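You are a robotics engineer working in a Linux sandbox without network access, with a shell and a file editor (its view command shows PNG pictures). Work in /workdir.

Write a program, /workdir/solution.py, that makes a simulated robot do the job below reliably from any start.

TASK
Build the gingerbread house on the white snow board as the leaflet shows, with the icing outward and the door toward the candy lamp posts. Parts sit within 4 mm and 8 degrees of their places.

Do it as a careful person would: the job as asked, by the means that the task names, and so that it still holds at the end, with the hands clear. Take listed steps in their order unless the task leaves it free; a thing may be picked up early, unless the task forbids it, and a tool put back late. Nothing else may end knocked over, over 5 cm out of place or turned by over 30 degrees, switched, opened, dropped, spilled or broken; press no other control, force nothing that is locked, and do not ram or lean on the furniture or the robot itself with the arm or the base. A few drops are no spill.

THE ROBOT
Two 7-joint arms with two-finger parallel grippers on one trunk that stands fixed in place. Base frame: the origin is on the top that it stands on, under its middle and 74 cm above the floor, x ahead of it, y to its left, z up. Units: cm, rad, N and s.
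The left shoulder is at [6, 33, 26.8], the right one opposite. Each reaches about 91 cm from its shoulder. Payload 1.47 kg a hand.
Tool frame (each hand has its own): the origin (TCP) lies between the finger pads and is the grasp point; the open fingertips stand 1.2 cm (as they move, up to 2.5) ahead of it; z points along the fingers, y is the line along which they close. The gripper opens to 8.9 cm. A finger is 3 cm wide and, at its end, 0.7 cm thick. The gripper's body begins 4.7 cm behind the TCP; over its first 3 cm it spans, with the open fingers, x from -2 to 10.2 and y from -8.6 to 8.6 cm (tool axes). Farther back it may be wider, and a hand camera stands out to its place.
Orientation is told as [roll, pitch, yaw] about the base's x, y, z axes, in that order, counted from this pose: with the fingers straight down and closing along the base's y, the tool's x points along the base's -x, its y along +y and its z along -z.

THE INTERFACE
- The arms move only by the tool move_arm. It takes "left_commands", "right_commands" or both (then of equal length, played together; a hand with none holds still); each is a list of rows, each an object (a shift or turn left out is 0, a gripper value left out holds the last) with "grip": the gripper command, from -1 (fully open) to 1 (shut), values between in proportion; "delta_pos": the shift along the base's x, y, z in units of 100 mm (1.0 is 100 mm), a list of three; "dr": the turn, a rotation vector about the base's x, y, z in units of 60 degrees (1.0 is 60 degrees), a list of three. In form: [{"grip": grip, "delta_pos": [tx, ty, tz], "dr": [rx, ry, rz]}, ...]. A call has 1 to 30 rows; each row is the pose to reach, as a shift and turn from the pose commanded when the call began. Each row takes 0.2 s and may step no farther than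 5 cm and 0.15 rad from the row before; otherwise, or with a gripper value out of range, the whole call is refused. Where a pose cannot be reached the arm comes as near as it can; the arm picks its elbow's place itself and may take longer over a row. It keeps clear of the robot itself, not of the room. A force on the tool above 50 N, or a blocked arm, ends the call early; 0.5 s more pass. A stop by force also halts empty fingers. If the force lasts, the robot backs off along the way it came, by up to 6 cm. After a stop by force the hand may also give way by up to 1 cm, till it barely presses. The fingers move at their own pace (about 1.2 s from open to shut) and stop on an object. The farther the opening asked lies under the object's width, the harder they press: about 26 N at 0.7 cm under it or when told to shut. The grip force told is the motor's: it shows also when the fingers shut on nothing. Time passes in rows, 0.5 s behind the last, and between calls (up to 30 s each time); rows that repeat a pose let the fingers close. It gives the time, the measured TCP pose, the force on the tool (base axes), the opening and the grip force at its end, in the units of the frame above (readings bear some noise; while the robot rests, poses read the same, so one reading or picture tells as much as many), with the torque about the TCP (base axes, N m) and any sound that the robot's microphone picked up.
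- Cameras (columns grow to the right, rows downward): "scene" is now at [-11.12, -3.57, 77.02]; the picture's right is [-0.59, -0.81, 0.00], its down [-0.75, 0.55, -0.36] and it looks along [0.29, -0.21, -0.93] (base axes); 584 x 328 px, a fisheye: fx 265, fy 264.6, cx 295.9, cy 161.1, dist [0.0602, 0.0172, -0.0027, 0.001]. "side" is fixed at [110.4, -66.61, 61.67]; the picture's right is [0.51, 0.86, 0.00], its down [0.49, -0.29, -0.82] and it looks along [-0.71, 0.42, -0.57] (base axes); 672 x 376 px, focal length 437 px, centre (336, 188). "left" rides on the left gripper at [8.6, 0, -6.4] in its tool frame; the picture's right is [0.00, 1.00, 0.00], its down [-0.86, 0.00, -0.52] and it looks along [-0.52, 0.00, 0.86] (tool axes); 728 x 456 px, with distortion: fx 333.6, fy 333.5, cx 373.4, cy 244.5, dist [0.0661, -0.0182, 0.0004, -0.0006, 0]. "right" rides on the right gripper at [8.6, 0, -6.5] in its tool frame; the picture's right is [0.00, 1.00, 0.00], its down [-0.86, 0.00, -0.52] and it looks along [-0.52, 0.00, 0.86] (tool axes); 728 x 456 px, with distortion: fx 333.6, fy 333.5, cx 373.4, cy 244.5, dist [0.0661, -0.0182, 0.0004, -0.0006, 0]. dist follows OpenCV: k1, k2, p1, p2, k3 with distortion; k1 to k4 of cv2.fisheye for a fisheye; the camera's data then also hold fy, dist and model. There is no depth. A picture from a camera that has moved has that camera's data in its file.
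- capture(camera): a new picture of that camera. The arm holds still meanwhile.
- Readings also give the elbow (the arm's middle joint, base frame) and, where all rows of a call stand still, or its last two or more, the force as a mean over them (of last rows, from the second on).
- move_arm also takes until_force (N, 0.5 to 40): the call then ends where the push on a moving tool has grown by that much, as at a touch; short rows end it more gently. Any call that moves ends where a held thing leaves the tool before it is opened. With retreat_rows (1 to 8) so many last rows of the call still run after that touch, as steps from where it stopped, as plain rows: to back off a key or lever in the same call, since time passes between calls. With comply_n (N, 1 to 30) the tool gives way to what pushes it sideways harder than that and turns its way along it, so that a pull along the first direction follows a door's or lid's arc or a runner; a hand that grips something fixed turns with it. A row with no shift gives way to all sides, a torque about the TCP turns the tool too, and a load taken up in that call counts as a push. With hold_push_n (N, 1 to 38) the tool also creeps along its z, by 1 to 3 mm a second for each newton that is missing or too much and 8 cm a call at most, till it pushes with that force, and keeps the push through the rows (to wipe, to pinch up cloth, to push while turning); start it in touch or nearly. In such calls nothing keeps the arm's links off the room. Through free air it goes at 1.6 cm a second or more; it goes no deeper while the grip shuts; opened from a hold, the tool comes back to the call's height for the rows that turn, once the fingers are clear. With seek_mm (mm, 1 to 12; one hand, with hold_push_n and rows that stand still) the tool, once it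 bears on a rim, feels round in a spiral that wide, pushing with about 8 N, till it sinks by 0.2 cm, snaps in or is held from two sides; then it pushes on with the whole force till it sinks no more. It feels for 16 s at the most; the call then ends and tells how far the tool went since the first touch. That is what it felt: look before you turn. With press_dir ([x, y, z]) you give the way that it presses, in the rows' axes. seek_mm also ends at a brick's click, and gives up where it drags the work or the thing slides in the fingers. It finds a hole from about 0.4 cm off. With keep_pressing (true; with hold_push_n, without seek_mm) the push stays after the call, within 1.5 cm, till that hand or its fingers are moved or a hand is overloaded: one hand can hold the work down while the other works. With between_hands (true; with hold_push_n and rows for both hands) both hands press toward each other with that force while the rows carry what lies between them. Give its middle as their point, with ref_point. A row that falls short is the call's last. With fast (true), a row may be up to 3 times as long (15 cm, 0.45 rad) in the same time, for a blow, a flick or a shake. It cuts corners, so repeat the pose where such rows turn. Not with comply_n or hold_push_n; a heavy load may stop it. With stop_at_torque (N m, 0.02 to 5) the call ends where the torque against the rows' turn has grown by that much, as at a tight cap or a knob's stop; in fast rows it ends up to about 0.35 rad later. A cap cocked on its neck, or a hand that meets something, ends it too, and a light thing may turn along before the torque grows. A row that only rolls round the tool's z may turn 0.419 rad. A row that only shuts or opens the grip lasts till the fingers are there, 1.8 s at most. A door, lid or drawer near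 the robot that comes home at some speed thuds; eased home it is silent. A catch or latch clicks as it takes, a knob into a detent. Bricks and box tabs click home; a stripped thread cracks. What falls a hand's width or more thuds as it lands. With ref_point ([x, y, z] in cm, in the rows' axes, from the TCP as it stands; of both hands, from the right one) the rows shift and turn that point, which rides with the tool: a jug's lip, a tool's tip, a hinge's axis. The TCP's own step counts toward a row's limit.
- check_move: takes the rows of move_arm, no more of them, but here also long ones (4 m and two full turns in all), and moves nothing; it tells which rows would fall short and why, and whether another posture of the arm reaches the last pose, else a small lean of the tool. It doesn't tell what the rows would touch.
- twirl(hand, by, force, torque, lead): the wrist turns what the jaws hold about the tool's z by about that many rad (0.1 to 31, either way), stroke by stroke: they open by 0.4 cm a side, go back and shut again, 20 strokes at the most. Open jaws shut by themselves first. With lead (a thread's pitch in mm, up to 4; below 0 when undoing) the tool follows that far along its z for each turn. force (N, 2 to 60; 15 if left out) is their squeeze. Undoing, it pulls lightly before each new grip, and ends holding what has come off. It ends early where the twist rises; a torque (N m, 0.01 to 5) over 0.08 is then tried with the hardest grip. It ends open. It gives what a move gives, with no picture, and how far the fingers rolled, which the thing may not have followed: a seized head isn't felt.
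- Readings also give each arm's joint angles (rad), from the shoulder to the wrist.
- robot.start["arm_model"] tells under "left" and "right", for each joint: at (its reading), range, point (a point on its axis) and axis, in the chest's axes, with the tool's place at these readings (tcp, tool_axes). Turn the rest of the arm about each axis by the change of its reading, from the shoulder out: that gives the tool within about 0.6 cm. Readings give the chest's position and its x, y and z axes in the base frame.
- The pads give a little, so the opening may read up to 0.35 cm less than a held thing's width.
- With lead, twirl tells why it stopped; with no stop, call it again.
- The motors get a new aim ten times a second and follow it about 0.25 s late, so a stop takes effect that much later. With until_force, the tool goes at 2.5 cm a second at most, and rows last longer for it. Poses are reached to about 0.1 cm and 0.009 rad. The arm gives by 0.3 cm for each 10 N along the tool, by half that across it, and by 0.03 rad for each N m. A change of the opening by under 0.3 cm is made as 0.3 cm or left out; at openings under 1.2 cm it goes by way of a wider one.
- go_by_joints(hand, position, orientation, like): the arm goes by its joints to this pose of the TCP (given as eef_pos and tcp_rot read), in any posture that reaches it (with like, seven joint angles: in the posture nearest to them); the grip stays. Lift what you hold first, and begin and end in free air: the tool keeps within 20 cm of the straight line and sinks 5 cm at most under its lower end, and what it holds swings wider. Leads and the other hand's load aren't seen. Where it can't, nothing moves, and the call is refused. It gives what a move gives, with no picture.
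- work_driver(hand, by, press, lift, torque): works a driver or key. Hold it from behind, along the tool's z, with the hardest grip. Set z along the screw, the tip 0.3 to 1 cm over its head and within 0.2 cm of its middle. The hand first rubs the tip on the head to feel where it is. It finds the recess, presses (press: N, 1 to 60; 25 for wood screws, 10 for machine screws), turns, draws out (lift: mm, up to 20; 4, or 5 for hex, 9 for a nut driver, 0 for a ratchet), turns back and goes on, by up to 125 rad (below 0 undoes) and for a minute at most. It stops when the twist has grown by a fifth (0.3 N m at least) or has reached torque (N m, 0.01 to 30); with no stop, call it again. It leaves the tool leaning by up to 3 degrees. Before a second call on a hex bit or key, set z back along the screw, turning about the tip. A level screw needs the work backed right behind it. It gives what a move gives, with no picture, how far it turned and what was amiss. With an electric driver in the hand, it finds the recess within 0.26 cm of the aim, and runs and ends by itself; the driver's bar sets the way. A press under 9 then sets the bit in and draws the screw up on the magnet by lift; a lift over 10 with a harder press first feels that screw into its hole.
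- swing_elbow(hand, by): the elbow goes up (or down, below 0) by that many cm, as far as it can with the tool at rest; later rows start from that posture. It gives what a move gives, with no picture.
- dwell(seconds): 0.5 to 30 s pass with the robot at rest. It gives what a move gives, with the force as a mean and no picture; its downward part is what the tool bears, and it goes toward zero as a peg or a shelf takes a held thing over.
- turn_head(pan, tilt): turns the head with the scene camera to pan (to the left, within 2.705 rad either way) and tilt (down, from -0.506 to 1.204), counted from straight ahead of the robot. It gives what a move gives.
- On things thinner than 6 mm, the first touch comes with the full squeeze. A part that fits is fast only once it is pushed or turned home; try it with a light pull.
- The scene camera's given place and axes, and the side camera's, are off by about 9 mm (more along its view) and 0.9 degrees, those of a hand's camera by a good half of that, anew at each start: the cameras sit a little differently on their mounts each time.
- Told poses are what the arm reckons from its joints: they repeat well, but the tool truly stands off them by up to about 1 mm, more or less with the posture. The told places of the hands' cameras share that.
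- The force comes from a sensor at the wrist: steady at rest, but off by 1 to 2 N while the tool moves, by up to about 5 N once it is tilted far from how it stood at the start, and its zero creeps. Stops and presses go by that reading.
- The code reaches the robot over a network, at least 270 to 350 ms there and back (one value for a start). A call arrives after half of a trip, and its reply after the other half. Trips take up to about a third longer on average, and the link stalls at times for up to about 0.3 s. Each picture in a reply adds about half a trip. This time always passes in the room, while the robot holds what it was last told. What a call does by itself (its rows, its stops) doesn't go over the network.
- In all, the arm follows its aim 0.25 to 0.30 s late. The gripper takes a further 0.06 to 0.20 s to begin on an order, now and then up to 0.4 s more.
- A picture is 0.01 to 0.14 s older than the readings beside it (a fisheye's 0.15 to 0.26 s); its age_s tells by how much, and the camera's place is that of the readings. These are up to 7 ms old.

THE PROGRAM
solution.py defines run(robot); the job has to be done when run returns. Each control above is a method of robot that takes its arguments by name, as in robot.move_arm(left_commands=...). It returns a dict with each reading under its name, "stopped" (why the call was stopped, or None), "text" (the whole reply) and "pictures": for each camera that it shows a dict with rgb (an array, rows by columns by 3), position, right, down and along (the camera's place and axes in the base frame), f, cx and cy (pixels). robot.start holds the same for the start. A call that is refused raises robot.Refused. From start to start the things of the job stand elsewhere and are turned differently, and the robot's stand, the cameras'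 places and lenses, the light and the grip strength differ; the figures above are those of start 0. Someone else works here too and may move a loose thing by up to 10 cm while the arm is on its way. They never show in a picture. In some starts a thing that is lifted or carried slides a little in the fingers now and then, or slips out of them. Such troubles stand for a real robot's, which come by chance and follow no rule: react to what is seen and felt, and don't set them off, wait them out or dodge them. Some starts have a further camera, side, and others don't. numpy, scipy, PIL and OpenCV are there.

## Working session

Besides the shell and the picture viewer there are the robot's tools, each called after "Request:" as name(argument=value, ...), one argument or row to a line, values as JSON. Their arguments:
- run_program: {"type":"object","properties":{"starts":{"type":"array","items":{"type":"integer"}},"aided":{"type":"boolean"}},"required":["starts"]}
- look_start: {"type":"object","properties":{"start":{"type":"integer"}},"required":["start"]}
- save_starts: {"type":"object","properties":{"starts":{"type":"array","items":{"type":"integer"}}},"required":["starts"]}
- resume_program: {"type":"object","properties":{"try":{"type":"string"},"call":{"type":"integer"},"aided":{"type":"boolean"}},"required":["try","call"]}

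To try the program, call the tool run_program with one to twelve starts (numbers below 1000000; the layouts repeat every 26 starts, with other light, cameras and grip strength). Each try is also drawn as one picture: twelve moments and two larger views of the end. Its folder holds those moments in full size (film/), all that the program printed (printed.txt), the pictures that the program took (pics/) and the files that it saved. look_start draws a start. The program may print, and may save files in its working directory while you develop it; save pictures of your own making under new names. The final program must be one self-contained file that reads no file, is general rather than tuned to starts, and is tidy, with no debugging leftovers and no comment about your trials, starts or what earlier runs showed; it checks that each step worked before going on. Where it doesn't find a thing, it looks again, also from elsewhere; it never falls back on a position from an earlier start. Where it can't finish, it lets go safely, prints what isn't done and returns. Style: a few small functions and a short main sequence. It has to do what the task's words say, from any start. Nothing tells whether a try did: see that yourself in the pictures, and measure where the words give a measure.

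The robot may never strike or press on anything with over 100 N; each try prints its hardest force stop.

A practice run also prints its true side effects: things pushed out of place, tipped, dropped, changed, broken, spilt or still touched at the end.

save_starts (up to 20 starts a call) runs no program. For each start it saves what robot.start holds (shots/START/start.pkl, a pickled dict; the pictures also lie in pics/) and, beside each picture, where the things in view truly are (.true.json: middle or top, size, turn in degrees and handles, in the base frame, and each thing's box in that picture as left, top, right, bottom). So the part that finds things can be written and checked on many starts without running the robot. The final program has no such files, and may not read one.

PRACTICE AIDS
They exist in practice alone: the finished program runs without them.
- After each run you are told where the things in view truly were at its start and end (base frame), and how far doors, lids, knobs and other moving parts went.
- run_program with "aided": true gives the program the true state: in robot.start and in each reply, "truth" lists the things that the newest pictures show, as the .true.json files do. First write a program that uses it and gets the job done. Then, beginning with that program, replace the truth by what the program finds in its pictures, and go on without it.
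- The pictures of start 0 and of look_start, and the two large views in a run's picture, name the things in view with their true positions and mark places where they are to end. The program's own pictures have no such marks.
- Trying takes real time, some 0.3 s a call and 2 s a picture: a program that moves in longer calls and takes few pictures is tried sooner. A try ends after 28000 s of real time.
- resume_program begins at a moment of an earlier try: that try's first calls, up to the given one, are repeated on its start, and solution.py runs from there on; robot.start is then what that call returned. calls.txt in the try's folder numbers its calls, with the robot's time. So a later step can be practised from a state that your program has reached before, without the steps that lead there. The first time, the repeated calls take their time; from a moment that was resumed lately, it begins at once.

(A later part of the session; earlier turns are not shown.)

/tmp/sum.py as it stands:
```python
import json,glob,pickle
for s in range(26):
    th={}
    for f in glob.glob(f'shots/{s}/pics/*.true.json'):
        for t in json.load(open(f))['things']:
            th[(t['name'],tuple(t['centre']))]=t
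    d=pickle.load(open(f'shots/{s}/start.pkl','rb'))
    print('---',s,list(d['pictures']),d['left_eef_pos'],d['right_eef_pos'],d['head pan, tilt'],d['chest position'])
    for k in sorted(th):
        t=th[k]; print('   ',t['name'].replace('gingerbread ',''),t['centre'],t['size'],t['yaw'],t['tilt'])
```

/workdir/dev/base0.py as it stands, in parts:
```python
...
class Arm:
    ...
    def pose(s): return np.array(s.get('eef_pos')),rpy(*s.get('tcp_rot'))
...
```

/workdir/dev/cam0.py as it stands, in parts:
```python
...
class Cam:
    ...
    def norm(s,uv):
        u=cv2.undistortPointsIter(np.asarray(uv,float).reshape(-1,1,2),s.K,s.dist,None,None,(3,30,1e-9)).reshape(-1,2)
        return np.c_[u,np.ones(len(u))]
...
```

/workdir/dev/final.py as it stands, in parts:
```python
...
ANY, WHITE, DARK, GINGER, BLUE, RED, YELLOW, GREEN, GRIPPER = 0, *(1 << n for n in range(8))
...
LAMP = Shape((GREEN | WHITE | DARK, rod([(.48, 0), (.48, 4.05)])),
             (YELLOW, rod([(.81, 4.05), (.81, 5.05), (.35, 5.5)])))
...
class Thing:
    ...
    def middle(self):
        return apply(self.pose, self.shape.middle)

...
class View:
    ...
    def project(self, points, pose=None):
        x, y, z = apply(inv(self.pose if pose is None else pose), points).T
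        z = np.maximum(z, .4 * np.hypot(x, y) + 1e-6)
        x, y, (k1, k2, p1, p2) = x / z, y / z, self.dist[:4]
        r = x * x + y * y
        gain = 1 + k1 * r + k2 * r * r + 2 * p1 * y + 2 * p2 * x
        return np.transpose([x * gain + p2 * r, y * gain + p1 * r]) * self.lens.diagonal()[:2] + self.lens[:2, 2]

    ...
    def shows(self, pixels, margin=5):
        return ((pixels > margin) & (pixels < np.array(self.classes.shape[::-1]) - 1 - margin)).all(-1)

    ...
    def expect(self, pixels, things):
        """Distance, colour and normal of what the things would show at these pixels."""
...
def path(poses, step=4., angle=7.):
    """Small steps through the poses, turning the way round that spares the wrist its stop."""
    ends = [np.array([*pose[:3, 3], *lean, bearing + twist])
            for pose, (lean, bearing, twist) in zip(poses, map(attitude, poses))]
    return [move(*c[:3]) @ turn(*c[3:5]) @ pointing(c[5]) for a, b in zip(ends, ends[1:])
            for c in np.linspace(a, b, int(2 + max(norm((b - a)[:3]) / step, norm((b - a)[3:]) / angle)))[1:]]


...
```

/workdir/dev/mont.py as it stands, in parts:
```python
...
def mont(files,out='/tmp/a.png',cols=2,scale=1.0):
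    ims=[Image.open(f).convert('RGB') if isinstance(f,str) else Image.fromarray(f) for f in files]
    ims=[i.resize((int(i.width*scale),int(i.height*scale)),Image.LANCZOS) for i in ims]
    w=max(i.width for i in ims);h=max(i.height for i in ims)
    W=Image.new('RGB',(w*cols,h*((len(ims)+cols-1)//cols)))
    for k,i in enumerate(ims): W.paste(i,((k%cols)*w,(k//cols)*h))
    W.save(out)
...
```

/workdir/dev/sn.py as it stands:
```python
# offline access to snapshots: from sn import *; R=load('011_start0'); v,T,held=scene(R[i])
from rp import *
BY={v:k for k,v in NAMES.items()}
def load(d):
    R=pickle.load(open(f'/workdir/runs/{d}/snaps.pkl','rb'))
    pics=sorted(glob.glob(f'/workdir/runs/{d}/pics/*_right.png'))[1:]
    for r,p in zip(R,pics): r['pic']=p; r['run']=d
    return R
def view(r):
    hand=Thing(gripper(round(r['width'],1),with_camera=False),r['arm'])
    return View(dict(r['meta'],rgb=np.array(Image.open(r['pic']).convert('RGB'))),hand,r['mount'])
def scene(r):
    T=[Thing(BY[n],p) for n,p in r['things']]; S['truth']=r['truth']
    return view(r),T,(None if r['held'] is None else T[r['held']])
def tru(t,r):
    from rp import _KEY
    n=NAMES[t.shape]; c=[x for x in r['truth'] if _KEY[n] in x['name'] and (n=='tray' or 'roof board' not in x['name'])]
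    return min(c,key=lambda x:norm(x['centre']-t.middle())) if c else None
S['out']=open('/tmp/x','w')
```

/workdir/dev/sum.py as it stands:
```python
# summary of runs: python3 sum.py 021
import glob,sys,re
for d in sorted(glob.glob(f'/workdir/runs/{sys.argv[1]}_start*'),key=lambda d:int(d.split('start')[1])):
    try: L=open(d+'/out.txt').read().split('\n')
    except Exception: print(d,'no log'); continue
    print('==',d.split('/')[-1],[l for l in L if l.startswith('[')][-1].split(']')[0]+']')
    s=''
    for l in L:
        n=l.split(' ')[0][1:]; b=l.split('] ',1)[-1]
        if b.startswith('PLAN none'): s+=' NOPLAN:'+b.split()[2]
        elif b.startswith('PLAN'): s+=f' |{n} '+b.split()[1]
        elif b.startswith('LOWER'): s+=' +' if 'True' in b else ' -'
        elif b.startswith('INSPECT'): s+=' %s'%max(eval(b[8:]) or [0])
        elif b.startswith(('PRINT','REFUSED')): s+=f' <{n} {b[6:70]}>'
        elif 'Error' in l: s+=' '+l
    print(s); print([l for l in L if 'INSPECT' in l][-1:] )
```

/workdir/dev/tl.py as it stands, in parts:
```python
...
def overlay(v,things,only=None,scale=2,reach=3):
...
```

Request:
run_program(
  starts=[260,265,270,273,275,284,281,261,262,263,266,267],
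  aided=true,
)

```text
start 260: the program ran to its end; ended at 1160 s after 465 calls; force stops 0; side effects: none; picture: runs/022_start260/film.png
truly, at the start (base frame, cm): white snow board middle [50.2, -19.8, 1.2], turned -14.0 degrees; gingerbread window gable middle [23.5, -6.8, 6.5], turned 0.0 degrees; gingerbread door gable middle [23.5, -12.4, 6.5], turned 0.0 degrees; gingerbread side wall middle [23.5, -18.0, 4.2], turned 0.0 degrees; gingerbread side wall middle [23.5, -23.6, 4.2], turned 0.0 degrees; gingerbread roof middle [75.9, -10.2, 2.3], turned 86.0 degrees; gingerbread roof middle [75.2, -21.7, 2.3], turned 86.0 degrees; peppermint ridge stick middle [74.6, -30.7, 2.3], turned 86.0 degrees; candy lamp post middle [22.4, -33.2, 2.8], turned -145.0 degrees; candy lamp post middle [34.7, -24.9, 1.1], turned 130.0 degrees; iced fir cookie middle [23.5, -29.2, 4.4], turned 0.0 degrees; gingerbread leaflet middle [50.8, 10.9, 13.3], turned 5.0 degrees; gingerbread rack middle [23.5, -18.0, 1.2], turned 0.0 degrees
truly, at the end (base frame, cm): white snow board middle [50.2, -19.8, 1.2], turned -14.0 degrees; gingerbread window gable middle [52.2, -12.1, 6.7], turned 166.0 degrees; gingerbread door gable middle [49.5, -22.7, 6.7], turned -14.0 degrees; gingerbread side wall middle [55.9, -18.6, 4.4], turned 76.0 degrees; gingerbread side wall middle [45.9, -16.2, 4.4], turned -104.0 degrees; gingerbread roof middle [54.8, -18.4, 10.7], turned -14.0 degrees; gingerbread roof middle [46.8, -16.3, 10.7], turned 166.0 degrees; peppermint ridge stick middle [50.9, -17.3, 13.1], turned 166.0 degrees; candy lamp post middle [51.0, -28.0, 4.0], turned 179.0 degrees; candy lamp post middle [34.7, -24.7, 0.7], turned 121.0 degrees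; iced fir cookie middle [23.5, -29.2, 4.4], turned 0.0 degrees; gingerbread rack middle [23.5, -18.0, 1.2], turned 0.0 degrees; gingerbread leaflet middle [50.8, 10.9, 13.3], turned 5.0 degrees; roof board middle [75.3, -19.5, 1.1], turned -4.0 degrees
left lamp post: no part for it is within reach
left lamp post: no part for it is within reach
left lamp post: no part for it is within reach
solution.py:631: RuntimeWarning: invalid value encountered in arccos
  return max(norm(part.middle() - apply(place, part.shape.middle)) / .4, np.degrees(np.arccos(min(1, cosine))) / 8)
left lamp post: no part for it is within reach
left lamp post: no part for it is within reach
left lamp post: no part for it is within reach
Not done: left lamp post, fir

start 265: the program ran to its end; ended at 1199 s after 467 calls; force stops 0; side effects: none; picture: runs/022_start265/film.png
truly, at the start (base frame, cm): white snow board middle [48.5, -18.0, 1.2], turned 9.0 degrees; gingerbread window gable middle [23.5, -6.8, 6.5], turned 0.0 degrees; gingerbread door gable middle [23.5, -12.4, 6.5], turned 0.0 degrees; gingerbread side wall middle [23.5, -18.0, 4.2], turned 0.0 degrees; gingerbread side wall middle [23.5, -23.6, 4.2], turned 0.0 degrees; gingerbread roof middle [72.5, -8.6, 2.3], turned 90.0 degrees; gingerbread roof middle [72.5, -20.2, 2.3], turned 90.0 degrees; peppermint ridge stick middle [72.5, -29.2, 2.3], turned 90.0 degrees; candy lamp post middle [10.4, -14.8, 2.8], turned 92.0 degrees; candy lamp post middle [34.8, -27.3, 0.7], turned 66.0 degrees; iced fir cookie middle [23.5, -29.2, 4.4], turned 0.0 degrees; gingerbread leaflet middle [48.9, 10.1, 13.3], turned -1.0 degrees; gingerbread rack middle [23.5, -18.0, 1.2], turned 0.0 degrees
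truly, at the end (base frame, cm): white snow board middle [48.2, -18.1, 1.2], turned 9.0 degrees; gingerbread window gable middle [47.0, -10.2, 6.7], turned -171.0 degrees; gingerbread door gable middle [48.7, -21.0, 6.7], turned 9.0 degrees; gingerbread side wall middle [52.9, -14.9, 4.4], turned 99.0 degrees; gingerbread side wall middle [42.7, -16.6, 4.4], turned -81.0 degrees; gingerbread roof middle [51.9, -15.0, 10.7], turned 9.0 degrees; gingerbread roof middle [43.7, -16.3, 10.7], turned -171.0 degrees; peppermint ridge stick middle [47.8, -15.7, 13.1], turned -171.0 degrees; candy lamp post middle [52.1, -25.4, 4.0], turned -59.0 degrees; candy lamp post middle [34.8, -27.3, 0.7], turned 66.0 degrees; iced fir cookie middle [23.5, -29.2, 4.4], turned 0.0 degrees; gingerbread rack middle [23.5, -18.0, 1.2], turned 0.0 degrees; gingerbread leaflet middle [48.9, 10.1, 13.3], turned -1.0 degrees; roof board middle [72.5, -18.0, 1.1], turned 0.0 degrees
left lamp post: no part for it is within reach
left lamp post: no part for it is within reach
left lamp post: no part for it is within reach
left lamp post: no part for it is within reach
left lamp post: no part for it is within reach
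left lamp post: no part for it is within reach
Not done: left lamp post, fir

start 270: the program ran to its end; ended at 1203 s after 467 calls; force stops 0; side effects: none; picture: runs/022_start270/film.png
truly, at the start (base frame, cm): white snow board middle [49.9, -20.2, 1.2], turned -9.0 degrees; gingerbread window gable middle [23.5, -6.8, 6.5], turned 0.0 degrees; gingerbread door gable middle [23.5, -12.4, 6.5], turned 0.0 degrees; gingerbread side wall middle [23.5, -18.0, 4.2], turned 0.0 degrees; gingerbread side wall middle [23.5, -23.6, 4.2], turned 0.0 degrees; gingerbread roof middle [76.1, -10.0, 2.3], turned 85.0 degrees; gingerbread roof middle [75.2, -21.6, 2.3], turned 85.0 degrees; peppermint ridge stick middle [74.4, -30.6, 2.3], turned 85.0 degrees; candy lamp post middle [17.7, -15.2, 3.8], turned -60.0 degrees; candy lamp post middle [34.7, -26.8, 1.2], turned 83.0 degrees; iced fir cookie middle [23.5, -29.2, 4.4], turned 0.0 degrees; gingerbread leaflet middle [42.0, 10.0, 13.3], turned 6.0 degrees; gingerbread rack middle [23.5, -18.0, 1.2], turned 0.0 degrees
truly, at the end (base frame, cm): white snow board middle [49.9, -20.2, 1.2], turned -9.0 degrees; gingerbread window gable middle [51.2, -12.3, 6.7], turned 171.0 degrees; gingerbread door gable middle [49.5, -23.1, 6.7], turned -9.0 degrees; gingerbread side wall middle [55.4, -18.4, 4.4], turned 81.0 degrees; gingerbread side wall middle [45.2, -16.9, 4.4], turned -99.0 degrees; gingerbread roof middle [54.4, -18.4, 10.7], turned -9.0 degrees; gingerbread roof middle [46.2, -17.1, 10.7], turned 171.0 degrees; peppermint ridge stick middle [50.3, -17.7, 13.1], turned 171.0 degrees; candy lamp post middle [51.4, -28.3, 4.0], turned 159.0 degrees; candy lamp post middle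 [34.7, -26.8, 1.2], turned 82.0 degrees; iced fir cookie middle [23.5, -29.2, 4.4], turned 0.0 degrees; gingerbread rack middle [23.5, -18.0, 1.2], turned 0.0 degrees; gingerbread leaflet middle [42.0, 10.0, 13.3], turned 6.0 degrees; roof board middle [75.3, -19.4, 1.1], turned -5.0 degrees
left lamp post: no part for it is within reach
left lamp post: no part for it is within reach
left lamp post: no part for it is within reach
left lamp post: no part for it is within reach
solution.py:631: RuntimeWarning: invalid value encountered in arccos
  return max(norm(part.middle() - apply(place, part.shape.middle)) / .4, np.degrees(np.arccos(min(1, cosine))) / 8)
left lamp post: no part for it is within reach
left lamp post: no part for it is within reach
Not done: left lamp post, fir

start 273: the program ran to its end; ended at 1147 s after 464 calls; force stops 0; side effects: none; picture: runs/022_start273/film.png
truly, at the start (base frame, cm): white snow board middle [47.8, -17.4, 1.2], turned -2.0 degrees; gingerbread window gable middle [23.5, -6.8, 6.5], turned 0.0 degrees; gingerbread door gable middle [23.5, -12.4, 6.5], turned 0.0 degrees; gingerbread side wall middle [23.5, -18.0, 4.2], turned 0.0 degrees; gingerbread side wall middle [23.5, -23.6, 4.2], turned 0.0 degrees; gingerbread roof middle [77.5, -1.2, 1.9], turned 94.0 degrees; gingerbread roof middle [72.5, -20.2, 2.3], turned 90.0 degrees; peppermint ridge stick middle [72.5, -29.2, 2.3], turned 90.0 degrees; candy lamp post middle [34.7, -18.2, 1.4], turned 119.0 degrees; iced fir cookie middle [23.5, -29.2, 4.4], turned 0.0 degrees; gingerbread leaflet middle [46.5, 10.3, 13.3], turned 1.0 degrees; gingerbread rack middle [23.5, -18.0, 1.2], turned 0.0 degrees; roof board middle [72.5,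 -18.0, 1.1], turned 0.0 degrees
truly, at the end (base frame, cm): white snow board middle [47.5, -17.4, 1.2], turned -2.0 degrees; gingerbread window gable middle [47.8, -9.6, 6.7], turned 178.0 degrees; gingerbread door gable middle [47.4, -20.6, 6.7], turned -2.0 degrees; gingerbread side wall middle [52.8, -15.2, 4.4], turned 88.0 degrees; gingerbread side wall middle [42.5, -14.9, 4.4], turned -92.0 degrees; gingerbread roof middle [51.8, -15.2, 10.7], turned -2.0 degrees; gingerbread roof middle [43.5, -14.8, 10.7], turned 178.0 degrees; peppermint ridge stick middle [47.6, -15.0, 13.1], turned 178.0 degrees; candy lamp post middle [50.0, -25.4, 4.0], turned 119.0 degrees; candy lamp post middle [34.7, -18.1, 1.5], turned 121.0 degrees; iced fir cookie middle [23.5, -29.2, 4.4], turned 0.0 degrees; gingerbread rack middle [23.5, -18.0, 1.2], turned 0.0 degrees; gingerbread leaflet middle [46.5, 10.3, 13.3], turned 1.0 degrees; roof board middle [72.5, -18.0, 1.1], turned 0.0 degrees
left lamp post: no part for it is within reach
left lamp post: no part for it is within reach
left lamp post: no part for it is within reach
left lamp post: no part for it is within reach
left lamp post: no part for it is within reach
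left lamp post: no part for it is within reach
Not done: left lamp post, fir

start 275: the program ran to its end; ended at 1354 s after 506 calls; force stops 0; side effects: none; picture: runs/022_start275/film.png
truly, at the start (base frame, cm): white snow board middle [49.3, -17.2, 1.2], turned 18.0 degrees; gingerbread window gable middle [23.5, -6.8, 6.5], turned 0.0 degrees; gingerbread door gable middle [23.5, -12.4, 6.5], turned 0.0 degrees; gingerbread side wall middle [23.5, -18.0, 4.2], turned 0.0 degrees; gingerbread side wall middle [23.5, -23.6, 4.2], turned 0.0 degrees; gingerbread roof middle [76.0, -10.3, 2.3], turned 85.0 degrees; gingerbread roof middle [75.0, -21.9, 2.3], turned 85.0 degrees; peppermint ridge stick middle [74.3, -30.8, 2.3], turned 85.0 degrees; candy lamp post middle [12.2, -23.9, 0.7], turned -88.0 degrees; candy lamp post middle [34.8, -23.0, 0.7], turned -97.0 degrees; iced fir cookie middle [23.5, -29.2, 4.4], turned 0.0 degrees; gingerbread leaflet middle [42.7, 11.2, 13.3], turned 6.0 degrees; gingerbread rack middle [23.5, -18.0, 1.2], turned 0.0 degrees; roof board middle [75.2, -19.7, 1.1], turned -5.0 degrees
truly, at the end (base frame, cm): white snow board middle [49.3, -17.2, 1.2], turned 18.0 degrees; gingerbread window gable middle [46.9, -9.7, 6.7], turned -162.0 degrees; gingerbread door gable middle [50.2, -20.1, 6.7], turned 18.0 degrees; gingerbread side wall middle [53.4, -13.3, 4.4], turned 108.0 degrees; gingerbread side wall middle [43.7, -16.6, 4.4], turned -72.0 degrees; gingerbread roof middle [52.5, -13.6, 10.7], turned 18.0 degrees; gingerbread roof middle [44.6, -16.1, 10.7], turned -162.0 degrees; peppermint ridge stick middle [48.6, -15.0, 13.1], turned -162.0 degrees; candy lamp post middle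 [12.2, -23.9, 0.7], turned -88.0 degrees; candy lamp post middle [34.8, -23.0, 0.7], turned -97.0 degrees; iced fir cookie middle [23.5, -29.2, 4.4], turned 0.0 degrees; gingerbread rack middle [23.5, -18.0, 1.2], turned 0.0 degrees; gingerbread leaflet middle [42.7, 11.2, 13.3], turned 6.0 degrees; roof board middle [75.2, -19.7, 1.1], turned -5.0 degrees
right lamp post: no part for it is within reach
right lamp post: no part for it is within reach
right lamp post: no part for it is within reach
right lamp post: no part for it is within reach
solution.py:631: RuntimeWarning: invalid value encountered in arccos
  return max(norm(part.middle() - apply(place, part.shape.middle)) / .4, np.degrees(np.arccos(min(1, cosine))) / 8)
right lamp post: no part for it is within reach
right lamp post: no part for it is within reach
Not done: right lamp post, left lamp post, fir

start 284: the program ran to its end; ended at 1150 s after 467 calls; force stops 0; side effects: none; picture: runs/022_start284/film.png
truly, at the start (base frame, cm): white snow board middle [51.3, -20.4, 1.2], turned -3.0 degrees; gingerbread window gable middle [23.5, -6.8, 6.5], turned 0.0 degrees; gingerbread door gable middle [23.5, -12.4, 6.5], turned 0.0 degrees; gingerbread side wall middle [23.5, -18.0, 4.2], turned 0.0 degrees; gingerbread side wall middle [23.5, -23.6, 4.2], turned 0.0 degrees; gingerbread roof middle [76.2, -9.6, 2.3], turned 86.0 degrees; gingerbread roof middle [75.4, -21.2, 2.3], turned 86.0 degrees; peppermint ridge stick middle [74.7, -30.2, 2.3], turned 86.0 degrees; candy lamp post middle [12.0, -18.3, 2.8], turned 75.0 degrees; candy lamp post middle [34.8, -24.9, 0.7], turned 88.0 degrees; iced fir cookie middle [23.5, -29.2, 4.4], turned 0.0 degrees; gingerbread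 leaflet middle [37.6, 9.9, 13.3], turned -1.0 degrees; gingerbread rack middle [23.5, -18.0, 1.2], turned 0.0 degrees
truly, at the end (base frame, cm): white snow board middle [51.4, -20.4, 1.2], turned -3.0 degrees; gingerbread window gable middle [51.8, -12.4, 6.7], turned 177.0 degrees; gingerbread door gable middle [51.3, -23.4, 6.7], turned -3.0 degrees; gingerbread side wall middle [56.6, -18.2, 4.4], turned 87.0 degrees; gingerbread side wall middle [46.4, -17.7, 4.4], turned -93.0 degrees; gingerbread roof middle [55.7, -18.1, 10.7], turned -3.0 degrees; gingerbread roof middle [47.4, -17.8, 10.7], turned 177.0 degrees; peppermint ridge stick middle [51.5, -17.9, 13.1], turned 177.0 degrees; candy lamp post middle [53.8, -28.4, 4.0], turned -79.0 degrees; candy lamp post middle [34.8, -24.9, 0.7], turned 88.0 degrees; iced fir cookie middle [23.5, -29.2, 4.4], turned 0.0 degrees; gingerbread rack middle [23.5, -18.0, 1.2], turned 0.0 degrees; gingerbread leaflet middle [37.6, 9.9, 13.3], turned -1.0 degrees; roof board middle [75.6, -19.0, 1.1], turned -4.0 degrees
left lamp post: no part for it is within reach
left lamp post: no part for it is within reach
left lamp post: no part for it is within reach
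left lamp post: no part for it is within reach
left lamp post: no part for it is within reach
left lamp post: no part for it is within reach
Not done: left lamp post, fir

start 281: the program ran to its end; ended at 783 s after 328 calls; force stops 0; side effects: none; picture: runs/022_start281/film.png
truly, at the start (base frame, cm): white snow board middle [48.7, -24.9, 1.2], turned 2.0 degrees; gingerbread window gable middle [23.8, -7.6, 6.5], turned 0.0 degrees; gingerbread door gable middle [23.8, -13.2, 6.5], turned 0.0 degrees; gingerbread side wall middle [23.8, -18.8, 4.2], turned 0.0 degrees; gingerbread side wall middle [23.8, -24.4, 4.2], turned 0.0 degrees; gingerbread roof middle [80.7, -4.7, 2.3], turned -152.0 degrees; gingerbread roof middle [72.5, -20.2, 2.3], turned 90.0 degrees; peppermint ridge stick middle [72.5, -29.2, 2.3], turned 90.0 degrees; candy lamp post middle [21.7, -33.1, 2.8], turned 126.0 degrees; candy lamp post middle [32.2, -19.0, 3.8], turned 72.0 degrees; iced fir cookie middle [23.8, -30.0, 4.4], turned 0.0 degrees; gingerbread leaflet middle [40.6, 11.1, 13.3], turned 0.0 degrees; gingerbread rack middle [23.8, -18.8, 1.2], turned 0.0 degrees
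truly, at the end (base frame, cm): white snow board middle [48.8, -24.9, 1.2], turned 2.0 degrees; gingerbread window gable middle [48.6, -16.9, 6.7], turned -178.0 degrees; gingerbread door gable middle [48.9, -27.8, 6.7], turned 2.0 degrees; gingerbread side wall middle [43.6, -22.6, 4.4], turned -88.0 degrees; gingerbread side wall middle [53.8, -22.1, 4.4], turned 92.0 degrees; gingerbread roof middle [52.9, -22.2, 10.7], turned -178.0 degrees; gingerbread roof middle [44.6, -22.4, 10.7], turned -178.0 degrees; peppermint ridge stick middle [48.8, -22.3, 13.1], turned -178.0 degrees; candy lamp post middle [46.2, -32.7, 4.0], turned 110.0 degrees; candy lamp post middle [51.8, -32.6, 4.0], turned -46.0 degrees; iced fir cookie middle [57.0, -31.8, 4.6], turned 2.0 degrees; gingerbread rack middle [23.8, -18.8, 1.2], turned 0.0 degrees; gingerbread leaflet middle [40.6, 11.1, 13.3], turned 0.0 degrees; roof board middle [72.5, -18.0, 1.1], turned 0.0 degrees
The house is built.

start 261: the program ran to its end; ended at 761 s after 331 calls; force stops 0; side effects: none; picture: runs/022_start261/film.png
truly, at the start (base frame, cm): white snow board middle [50.2, -21.2, 1.2], turned -2.0 degrees; gingerbread window gable middle [23.5, -6.8, 6.5], turned 0.0 degrees; gingerbread door gable middle [23.5, -12.4, 6.5], turned 0.0 degrees; gingerbread side wall middle [23.5, -18.0, 4.2], turned 0.0 degrees; gingerbread side wall middle [23.5, -23.6, 4.2], turned 0.0 degrees; gingerbread roof middle [72.5, -8.6, 2.3], turned 90.0 degrees; gingerbread roof middle [72.5, -20.2, 2.3], turned 90.0 degrees; peppermint ridge stick middle [72.5, -29.2, 2.3], turned 90.0 degrees; candy lamp post middle [11.4, -24.1, 2.8], turned 49.0 degrees; candy lamp post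 middle [29.6, -26.6, 3.8], turned 14.0 degrees; iced fir cookie middle [23.5, -29.2, 4.4], turned 0.0 degrees; gingerbread leaflet middle [42.4, 11.7, 13.3], turned 2.0 degrees; gingerbread rack middle [23.5, -18.0, 1.2], turned 0.0 degrees
truly, at the end (base frame, cm): white snow board middle [50.2, -21.2, 1.2], turned -2.0 degrees; gingerbread window gable middle [50.5, -13.2, 6.7], turned 178.0 degrees; gingerbread door gable middle [50.1, -24.1, 6.7], turned -2.0 degrees; gingerbread side wall middle [55.5, -18.8, 4.4], turned 88.0 degrees; gingerbread side wall middle [45.2, -18.6, 4.4], turned -92.0 degrees; gingerbread roof middle [54.5, -18.8, 10.7], turned -2.0 degrees; gingerbread roof middle [46.2, -18.5, 10.7], turned 178.0 degrees; peppermint ridge stick middle [50.3, -18.8, 13.1], turned 178.0 degrees; candy lamp post middle [47.1, -28.9, 4.0], turned -74.0 degrees; candy lamp post middle [52.7, -29.2, 4.0], turned -95.0 degrees; iced fir cookie middle [58.0, -28.7, 4.6], turned -2.0 degrees; gingerbread rack middle [23.5, -18.0, 1.2], turned 0.0 degrees; gingerbread leaflet middle [42.4, 11.7, 13.3], turned 2.0 degrees; roof board middle [72.5, -18.0, 1.1], turned 0.0 degrees
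solution.py:631: RuntimeWarning: invalid value encountered in arccos
  return max(norm(part.middle() - apply(place, part.shape.middle)) / .4, np.degrees(np.arccos(min(1, cosine))) / 8)
The house is built.

start 262: the program ran to its end; ended at 794 s after 345 calls; force stops 0; side effects: none; picture: runs/022_start262/film.png
truly, at the start (base frame, cm): white snow board middle [48.5, -18.7, 1.2], turned -16.0 degrees; gingerbread window gable middle [24.4, -9.3, 6.5], turned -2.0 degrees; gingerbread door gable middle [24.2, -14.9, 6.5], turned -2.0 degrees; gingerbread side wall middle [24.1, -20.5, 4.2], turned -2.0 degrees; gingerbread side wall middle [23.9, -26.1, 4.2], turned -2.0 degrees; gingerbread roof middle [73.7, -9.5, 2.3], turned 89.0 degrees; gingerbread roof middle [73.4, -21.1, 2.3], turned 89.0 degrees; peppermint ridge stick middle [73.2, -30.1, 2.3], turned 89.0 degrees; candy lamp post middle [12.8, -20.9, 2.8], turned 74.0 degrees; candy lamp post middle [29.8, -29.4, 3.8], turned -179.0 degrees; iced fir cookie middle [23.7, -31.7, 4.4], turned -2.0 degrees; gingerbread leaflet middle [44.9, 9.8, 13.3], turned 1.0 degrees; gingerbread rack middle [24.1, -20.5, 1.2], turned -2.0 degrees
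truly, at the end (base frame, cm): white snow board middle [48.6, -18.7, 1.2], turned -16.0 degrees; gingerbread window gable middle [50.9, -11.1, 6.7], turned 164.0 degrees; gingerbread door gable middle [47.8, -21.7, 6.7], turned -17.0 degrees; gingerbread side wall middle [54.4, -17.7, 4.4], turned 74.0 degrees; gingerbread side wall middle [44.4, -14.9, 4.4], turned -107.0 degrees; gingerbread roof middle [53.3, -17.6, 10.7], turned -16.0 degrees; gingerbread roof middle [45.4, -15.1, 10.7], turned 164.0 degrees; peppermint ridge stick middle [49.3, -16.4, 13.1], turned 164.0 degrees; candy lamp post middle [43.8, -25.4, 4.0], turned -80.0 degrees; candy lamp post middle [49.1, -27.0, 4.0], turned 62.0 degrees; iced fir cookie middle [54.3, -27.9, 4.6], turned -17.0 degrees; gingerbread rack middle [24.1, -20.5, 1.2], turned -2.0 degrees; gingerbread leaflet middle [44.9, 9.8, 13.3], turned 1.0 degrees; roof board middle [73.5, -18.9, 1.1], turned -1.0 degrees
solution.py:631: RuntimeWarning: invalid value encountered in arccos
  return max(norm(part.middle() - apply(place, part.shape.middle)) / .4, np.degrees(np.arccos(min(1, cosine))) / 8)
fir: no part for it is within reach
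The house is built.

start 263: the program ran to its end; ended at 870 s after 371 calls; force stops 0; side effects: none; picture: runs/022_start263/film.png
truly, at the start (base frame, cm): white snow board middle [49.0, -19.9, 1.2], turned 3.0 degrees; gingerbread window gable middle [23.5, -6.8, 6.5], turned 0.0 degrees; gingerbread door gable middle [23.5, -12.4, 6.5], turned 0.0 degrees; gingerbread side wall middle [23.5, -18.0, 4.2], turned 0.0 degrees; gingerbread side wall middle [23.5, -23.6, 4.2], turned 0.0 degrees; gingerbread roof middle [75.9, -9.1, 2.3], turned 88.0 degrees; gingerbread roof middle [75.6, -20.6, 2.3], turned 88.0 degrees; peppermint ridge stick middle [75.3, -29.6, 2.3], turned 88.0 degrees; candy lamp post middle [11.7, -11.9, 2.8], turned -170.0 degrees; candy lamp post middle [33.7, -29.2, 2.8], turned 74.0 degrees; iced fir cookie middle [23.5, -29.2, 4.4], turned 0.0 degrees; gingerbread leaflet middle [36.5, 11.1, 13.3], turned -12.0 degrees; gingerbread rack middle [23.5, -18.0, 1.2], turned 0.0 degrees; roof board middle [75.6, -18.4, 1.1], turned -2.0 degrees
truly, at the end (base frame, cm): white snow board middle [48.9, -19.8, 1.2], turned 3.0 degrees; gingerbread window gable middle [48.5, -11.8, 6.7], turned -178.0 degrees; gingerbread door gable middle [49.0, -22.8, 6.7], turned 3.0 degrees; gingerbread side wall middle [53.9, -17.1, 4.4], turned 93.0 degrees; gingerbread side wall middle [43.6, -17.5, 4.4], turned -88.0 degrees; gingerbread roof middle [52.9, -17.1, 10.7], turned 3.0 degrees; gingerbread roof middle [44.6, -17.5, 10.7], turned -177.0 degrees; peppermint ridge stick middle [48.8, -17.3, 13.1], turned -177.0 degrees; candy lamp post middle [46.4, -27.8, 4.0], turned 17.0 degrees; candy lamp post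 middle [52.0, -27.5, 4.0], turned -20.0 degrees; iced fir cookie middle [57.2, -26.7, 4.6], turned 3.0 degrees; gingerbread rack middle [23.5, -18.0, 1.2], turned 0.0 degrees; gingerbread leaflet middle [36.5, 11.1, 13.3], turned -12.0 degrees; roof board middle [75.6, -18.5, 1.1], turned -2.0 degrees
The house is built.

start 266: the program ran to its end; ended at 795 s after 334 calls; force stops 0; side effects: none; picture: runs/022_start266/film.png
truly, at the start (base frame, cm): white snow board middle [48.9, -25.3, 1.2], turned -2.0 degrees; gingerbread window gable middle [23.5, -6.8, 6.5], turned 0.0 degrees; gingerbread door gable middle [23.5, -12.4, 6.5], turned 0.0 degrees; gingerbread side wall middle [23.5, -18.0, 4.2], turned 0.0 degrees; gingerbread side wall middle [23.5, -23.6, 4.2], turned 0.0 degrees; gingerbread roof middle [72.5, -8.6, 2.3], turned 90.0 degrees; gingerbread roof middle [72.5, -20.2, 2.3], turned 90.0 degrees; peppermint ridge stick middle [72.5, -29.2, 2.3], turned 90.0 degrees; candy lamp post middle [15.4, -17.1, 3.8], turned -86.0 degrees; candy lamp post middle [34.0, -24.0, 2.8], turned -142.0 degrees; iced fir cookie middle [23.5, -29.2, 4.4], turned 0.0 degrees; gingerbread leaflet middle [51.9, 11.0, 13.3], turned -2.0 degrees; gingerbread rack middle [23.5, -18.0, 1.2], turned 0.0 degrees; roof board middle [72.5, -18.0, 1.1], turned 0.0 degrees
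truly, at the end (base frame, cm): white snow board middle [48.8, -25.2, 1.2], turned -3.0 degrees; gingerbread window gable middle [49.2, -17.3, 6.7], turned 178.0 degrees; gingerbread door gable middle [48.7, -28.2, 6.7], turned -3.0 degrees; gingerbread side wall middle [43.8, -22.6, 4.4], turned -93.0 degrees; gingerbread side wall middle [54.1, -22.9, 4.4], turned 87.0 degrees; gingerbread roof middle [53.1, -23.0, 10.7], turned -3.0 degrees; gingerbread roof middle [44.8, -22.5, 10.7], turned 177.0 degrees; peppermint ridge stick middle [49.0, -22.8, 13.1], turned 177.0 degrees; candy lamp post middle [45.6, -32.9, 4.0], turned 137.0 degrees; candy lamp post middle [51.2, -33.2, 4.0], turned 54.0 degrees; iced fir cookie middle [56.5, -32.8, 4.6], turned -3.0 degrees; gingerbread rack middle [23.5, -18.0, 1.2], turned 0.0 degrees; roof board middle [72.5, -18.0, 1.1], turned 0.0 degrees; gingerbread leaflet middle [51.9, 11.0, 13.3], turned -2.0 degrees
The house is built.

start 267: the program ran to its end; ended at 878 s after 367 calls; force stops 0; side effects: none; picture: runs/022_start267/film.png
truly, at the start (base frame, cm): white snow board middle [50.4, -18.7, 1.2], turned -2.0 degrees; gingerbread window gable middle [23.5, -6.8, 6.5], turned 0.0 degrees; gingerbread door gable middle [23.5, -12.4, 6.5], turned 0.0 degrees; gingerbread side wall middle [23.5, -18.0, 4.2], turned 0.0 degrees; gingerbread side wall middle [23.5, -23.6, 4.2], turned 0.0 degrees; gingerbread roof middle [72.5, -8.6, 2.3], turned 90.0 degrees; gingerbread roof middle [72.5, -20.2, 2.3], turned 90.0 degrees; peppermint ridge stick middle [72.5, -29.2, 2.3], turned 90.0 degrees; candy lamp post middle [20.5, -26.3, 3.8], turned -19.0 degrees; candy lamp post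 middle [32.7, -24.8, 2.8], turned -23.0 degrees; iced fir cookie middle [23.5, -29.2, 4.4], turned 0.0 degrees; gingerbread leaflet middle [38.7, 11.5, 13.3], turned 9.0 degrees; gingerbread rack middle [23.5, -18.0, 1.2], turned 0.0 degrees; roof board middle [72.5, -18.0, 1.1], turned 0.0 degrees
truly, at the end (base frame, cm): white snow board middle [50.3, -18.6, 1.2], turned -3.0 degrees; gingerbread window gable middle [50.7, -10.7, 6.7], turned 177.0 degrees; gingerbread door gable middle [50.1, -21.6, 6.7], turned -3.0 degrees; gingerbread side wall middle [55.5, -16.3, 4.4], turned 87.0 degrees; gingerbread side wall middle [45.3, -16.0, 4.4], turned -93.0 degrees; gingerbread roof middle [54.6, -16.3, 10.7], turned -3.0 degrees; gingerbread roof middle [46.3, -15.9, 10.7], turned 177.0 degrees; peppermint ridge stick middle [50.4, -16.2, 13.1], turned 177.0 degrees; candy lamp post middle [47.0, -26.3, 4.0], turned -150.0 degrees; candy lamp post middle [52.6, -26.6, 4.0], turned -113.0 degrees; iced fir cookie middle [57.9, -26.3, 4.6], turned -3.0 degrees; gingerbread rack middle [23.5, -18.0, 1.2], turned 0.0 degrees; gingerbread leaflet middle [38.7, 11.5, 13.3], turned 9.0 degrees; roof board middle [72.5, -18.0, 1.1], turned 0.0 degrees
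The house is built.
```

```bash
cd /workdir/dev; python3 sum.py 022 | sed 's/<[0-9]* [a-z]* lamp post: no part for it is within reach>//g' | cut -c1-400; grep -h "PLAN none" ../runs/022_start2{60,65,70,73,75,84}/out.txt | cut -c1-110 | awk 'NR%3==1'; grep -c "check:" ../runs/022*/out.txt | xargs
```

```text
== 022_start260 [465 1160s]
 |22 window + 0.15 |58 door + 0.21 |92 side + 0.22 |125 side + 0.32 |157 roof + 0.69 |185 roof + 0.27 |214 stick + 0.63 NOPLAN:lamp |240 lamp + 0.48 NOPLAN:lamp  NOPLAN:lamp  NOPLAN:lamp  NOPLAN:lamp  NOPLAN:lamp  NOPLAN:lamp  <465 Not done: left lamp post, fir>
['[269 634s] INSPECT [0.16, 0.27, 0.0, 0.0, 0.09, 0.12, 0.48, 0.13]']
== 022_start261 [331 761s]
 |22 window + 0.27 |58 door + 0.26 |90 side + 0.42 |121 side + 0.42 |153 roof + 0.4 |182 roof + 0.35 |211 stick + 0.27 |238 lamp + 0.3 |270 lamp + 0.31 |302 fir + 0.48 <331 The house is built.>
['[330 759s] INSPECT [0.29, 0.1, 0.0, 0.0, 0.19, 0.25, 0.13, 0.48, 0.18, 0.07]']
== 022_start262 [345 794s]
 |22 window + 0.22 |56 door + 0.2 |89 side + 0.36 |121 side + 0.26 |153 roof + 0.27 |180 roof + 0.4 |210 stick + 0.43 |236 lamp + 0.63 |267 lamp + 0.42 NOPLAN:fir <300 fir: no part for it is within reach> |319 fir + 0.48 <345 The house is built.>
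['[344 792s] INSPECT [0.12, 0.34, 0.0, 0.0, 0.12, 0.3, 0.48, 0.11, 0.11, 0.13]']
== 022_start263 [371 870s]
 |22 window + 0.27 |60 door + 0.24 |94 side + 0.27 |125 side + 0.51 |155 roof + 0.21 |183 roof + 0.23 |212 stick + 0.23 |239 lamp + 0.77 |270 lamp - - - + 0.35 |341 fir + 0.77 <371 The house is built.>
['[370 868s] INSPECT [0.19, 0.32, 0.0, 0.0, 0.16, 0.07, 0.77, 0.19, 0.33, 0.14]']
== 022_start265 [467 1199s]
 |22 window + 0.05 |59 door + 0.1 |93 side + 0.12 |124 side + 0.4 |155 roof + 0.15 |183 roof + 0.25 |212 stick + 0.25 NOPLAN:lamp |239 lamp + 0.28 NOPLAN:lamp  NOPLAN:lamp  NOPLAN:lamp  NOPLAN:lamp  NOPLAN:lamp  NOPLAN:lamp  <467 Not done: left lamp post, fir>
['[271 648s] INSPECT [0.23, 0.15, 0.0, 0.0, 0.12, 0.15, 0.28, 0.2]']
== 022_start266 [334 794s]
 |22 window + 0.14 |58 door + 0.17 |91 side + 0.21 |123 side + 0.33 |156 roof + 0.43 |184 roof + 0.29 |213 stick + 0.2 |240 lamp + 0.38 |272 lamp + 0.18 |304 fir + 0.19 <334 The house is built.>
['[333 792s] INSPECT [0.18, 0.07, 0.0, 0.0, 0.15, 0.14, 0.08, 0.16, 0.19, 0.11]']
== 022_start267 [367 878s]
 |22 window + 0.17 |58 door + 0.22 |91 side + 0.5 |123 side - + 0.42 |166 roof + 0.34 |195 roof + 0.25 |224 stick + 0.27 |251 lamp - - + 0.36 |308 lamp + 0.43 |340 fir + 0.26 <367 The house is built.>
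['[366 876s] INSPECT [0.24, 0.26, 0.0, 0.0, 0.21, 0.16, 0.21, 0.14, 0.14, 0.07]']
== 022_start270 [467 1203s]
 |22 window + 0.36 |59 door + 0.39 |92 side + 0.34 |124 side + 0.31 |155 roof + 0.29 |183 roof + 0.33 |213 stick + 0.24 NOPLAN:lamp |240 lamp + 0.32 NOPLAN:lamp  NOPLAN:lamp  NOPLAN:lamp  NOPLAN:lamp  NOPLAN:lamp  NOPLAN:lamp  <467 Not done: left lamp post, fir>
['[271 652s] INSPECT [0.22, 0.17, 0.0, 0.0, 0.18, 0.12, 0.26, 0.32]']
== 022_start273 [464 1147s]
 |22 window + 0.08 |58 door + 0.14 |90 side + 0.21 |121 side + 0.66 |153 roof + 0.33 |181 roof + 0.44 |210 stick + 0.44 NOPLAN:lamp |237 lamp + 0.51 NOPLAN:lamp  NOPLAN:lamp  NOPLAN:lamp  NOPLAN:lamp  NOPLAN:lamp  NOPLAN:lamp  <464 Not done: left lamp post, fir>
['[268 612s] INSPECT [0.19, 0.51, 0.0, 0.0, 0.12, 0.25, 0.19, 0.14]']
== 022_start275 [506 1354s]
 |52 window + 0.17 |90 door + 0.27 |121 side + 0.14 |152 side + 0.48 |183 roof + 0.3 |211 roof + 0.34 |239 stick + 0.35 NOPLAN:lamp NOPLAN:lamp  NOPLAN:lamp  NOPLAN:lamp  NOPLAN:lamp  NOPLAN:lamp  NOPLAN:lamp  <506 Not done: right lamp post, left lamp post, fir>
['[265 653s] INSPECT [0.2, 0.35, 0.0, 0.0, 0.3, 0.27, 0.29]']
== 022_start281 [328 783s]
 |22 window + 0.13 |59 door + 0.14 |90 side + 0.2 |122 side + 0.29 |153 roof + 0.17 |181 roof + 0.25 |209 stick + 0.22 |236 lamp + 0.26 |268 lamp + 0.31 |298 fir + 0.29 <328 The house is built.>
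['[327 781s] INSPECT [0.14, 0.1, 0.0, 0.0, 0.29, 0.17, 0.28, 0.25, 0.21, 0.11]']
== 022_start284 [467 1150s]
 |22 window + 0.29 |59 door + 0.27 |92 side + 0.2 |123 side + 0.31 |155 roof + 0.26 |184 roof + 0.26 |213 stick + 0.67 NOPLAN:lamp |240 lamp + 0.33 NOPLAN:lamp  NOPLAN:lamp  NOPLAN:lamp  NOPLAN:lamp  NOPLAN:lamp  NOPLAN:lamp  <467 Not done: left lamp post, fir>
['[271 625s] INSPECT [0.24, 0.24, 0.0, 0.0, 0.25, 0.13, 0.33, 0.21]']
[239 554s] PLAN none lamp at(34.6 -24.9 1.2) tilt 80 ERR(-0.1 -0.2 0.5) ttilt 86
[320 778s] PLAN none lamp at(34.6 -24.7 0.7) tilt 84 ERR(-0.1 -0.0 -0.0) ttilt 86
[464 1155s] PLAN none lamp at(34.6 -24.7 0.7) tilt 84 ERR(-0.1 -0.0 -0.0) ttilt 86
[289 699s] PLAN none lamp at(34.8 -27.4 0.7) tilt 84 ERR(-0.0 -0.1 0.0) ttilt 86
[418 1061s] PLAN none lamp at(34.7 -27.4 0.7) tilt 84 ERR(-0.1 -0.1 0.0) ttilt 86
[271 652s] PLAN none lamp at(34.7 -26.7 1.1) tilt 73 ERR(-0.0 0.1 -0.1) ttilt 75
[370 935s] PLAN none lamp at(34.7 -26.6 1.1) tilt 73 ERR(-0.0 0.2 -0.1) ttilt 75
[236 529s] PLAN none lamp at(34.6 -18.3 1.5) tilt 72 ERR(-0.1 -0.2 0.0) ttilt 68
[319 757s] PLAN none lamp at(34.7 -18.3 1.5) tilt 71 ERR(-0.0 -0.2 0.0) ttilt 68
[463 1141s] PLAN none lamp at(34.6 -18.3 1.5) tilt 71 ERR(-0.1 -0.2 0.0) ttilt 68
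[313 815s] PLAN none lamp at(34.8 -23.2 0.7) tilt 84 ERR(0.0 -0.2 0.0) ttilt 86
[457 1220s] PLAN none lamp at(34.9 -23.1 0.8) tilt 84 ERR(0.1 -0.1 0.1) ttilt 86
[271 625s] PLAN none lamp at(34.8 -24.9 0.6) tilt 84 ERR(-0.0 0.0 -0.1) ttilt 86
[370 896s] PLAN none lamp at(34.8 -24.9 0.7) tilt 84 ERR(-0.0 0.0 -0.0) ttilt 86
../runs/022_start260/out.txt:0 ../runs/022_start261/out.txt:0 ../runs/022_start262/out.txt:0 ../runs/022_start263/out.txt:0 ../runs/022_start265/out.txt:0 ../runs/022_start266/out.txt:0 ../runs/022_start267/out.txt:0 ../runs/022_start270/out.txt:0 ../runs/022_start273/out.txt:0 ../runs/022_start275/out.txt:0 ../runs/022_start281/out.txt:0 ../runs/022_start284/out.txt:0
```

```bash
cd /workdir/dev; cat > /tmp/q3.py <<'E'
import sys; sys.path.insert(0,'/workdir/dev')
from sn import *
ims=[]
for s in 260,265,270,273,275,284:
    R=load(f'022_start{s}'); r=R[-3]; T=scene(R[-1])[1]
    for P in [t for t in T if t.shape is LAMP and t.middle()[2]<2]:
        best=None
        for r in R[-7:]:
            v=view(r); c=v.project(P.middle()[None])[0]
            if v.shows(c,70) and v.expect(c[None],T)[1][0]&(GREEN|YELLOW):
                d=norm(v.pose[:3,3]-P.middle())
                if not best or d<best[0]: best=d,v,c
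        _,v,c=best; im=overlay(v,T,[P],scale=3); x,y=np.int32(c*3); ims.append(im[y-200:y+200,x-200:x+200])
mont(ims,'/tmp/a.png',4)
E
python3 /tmp/q3.py
```

```text
(no output)
```

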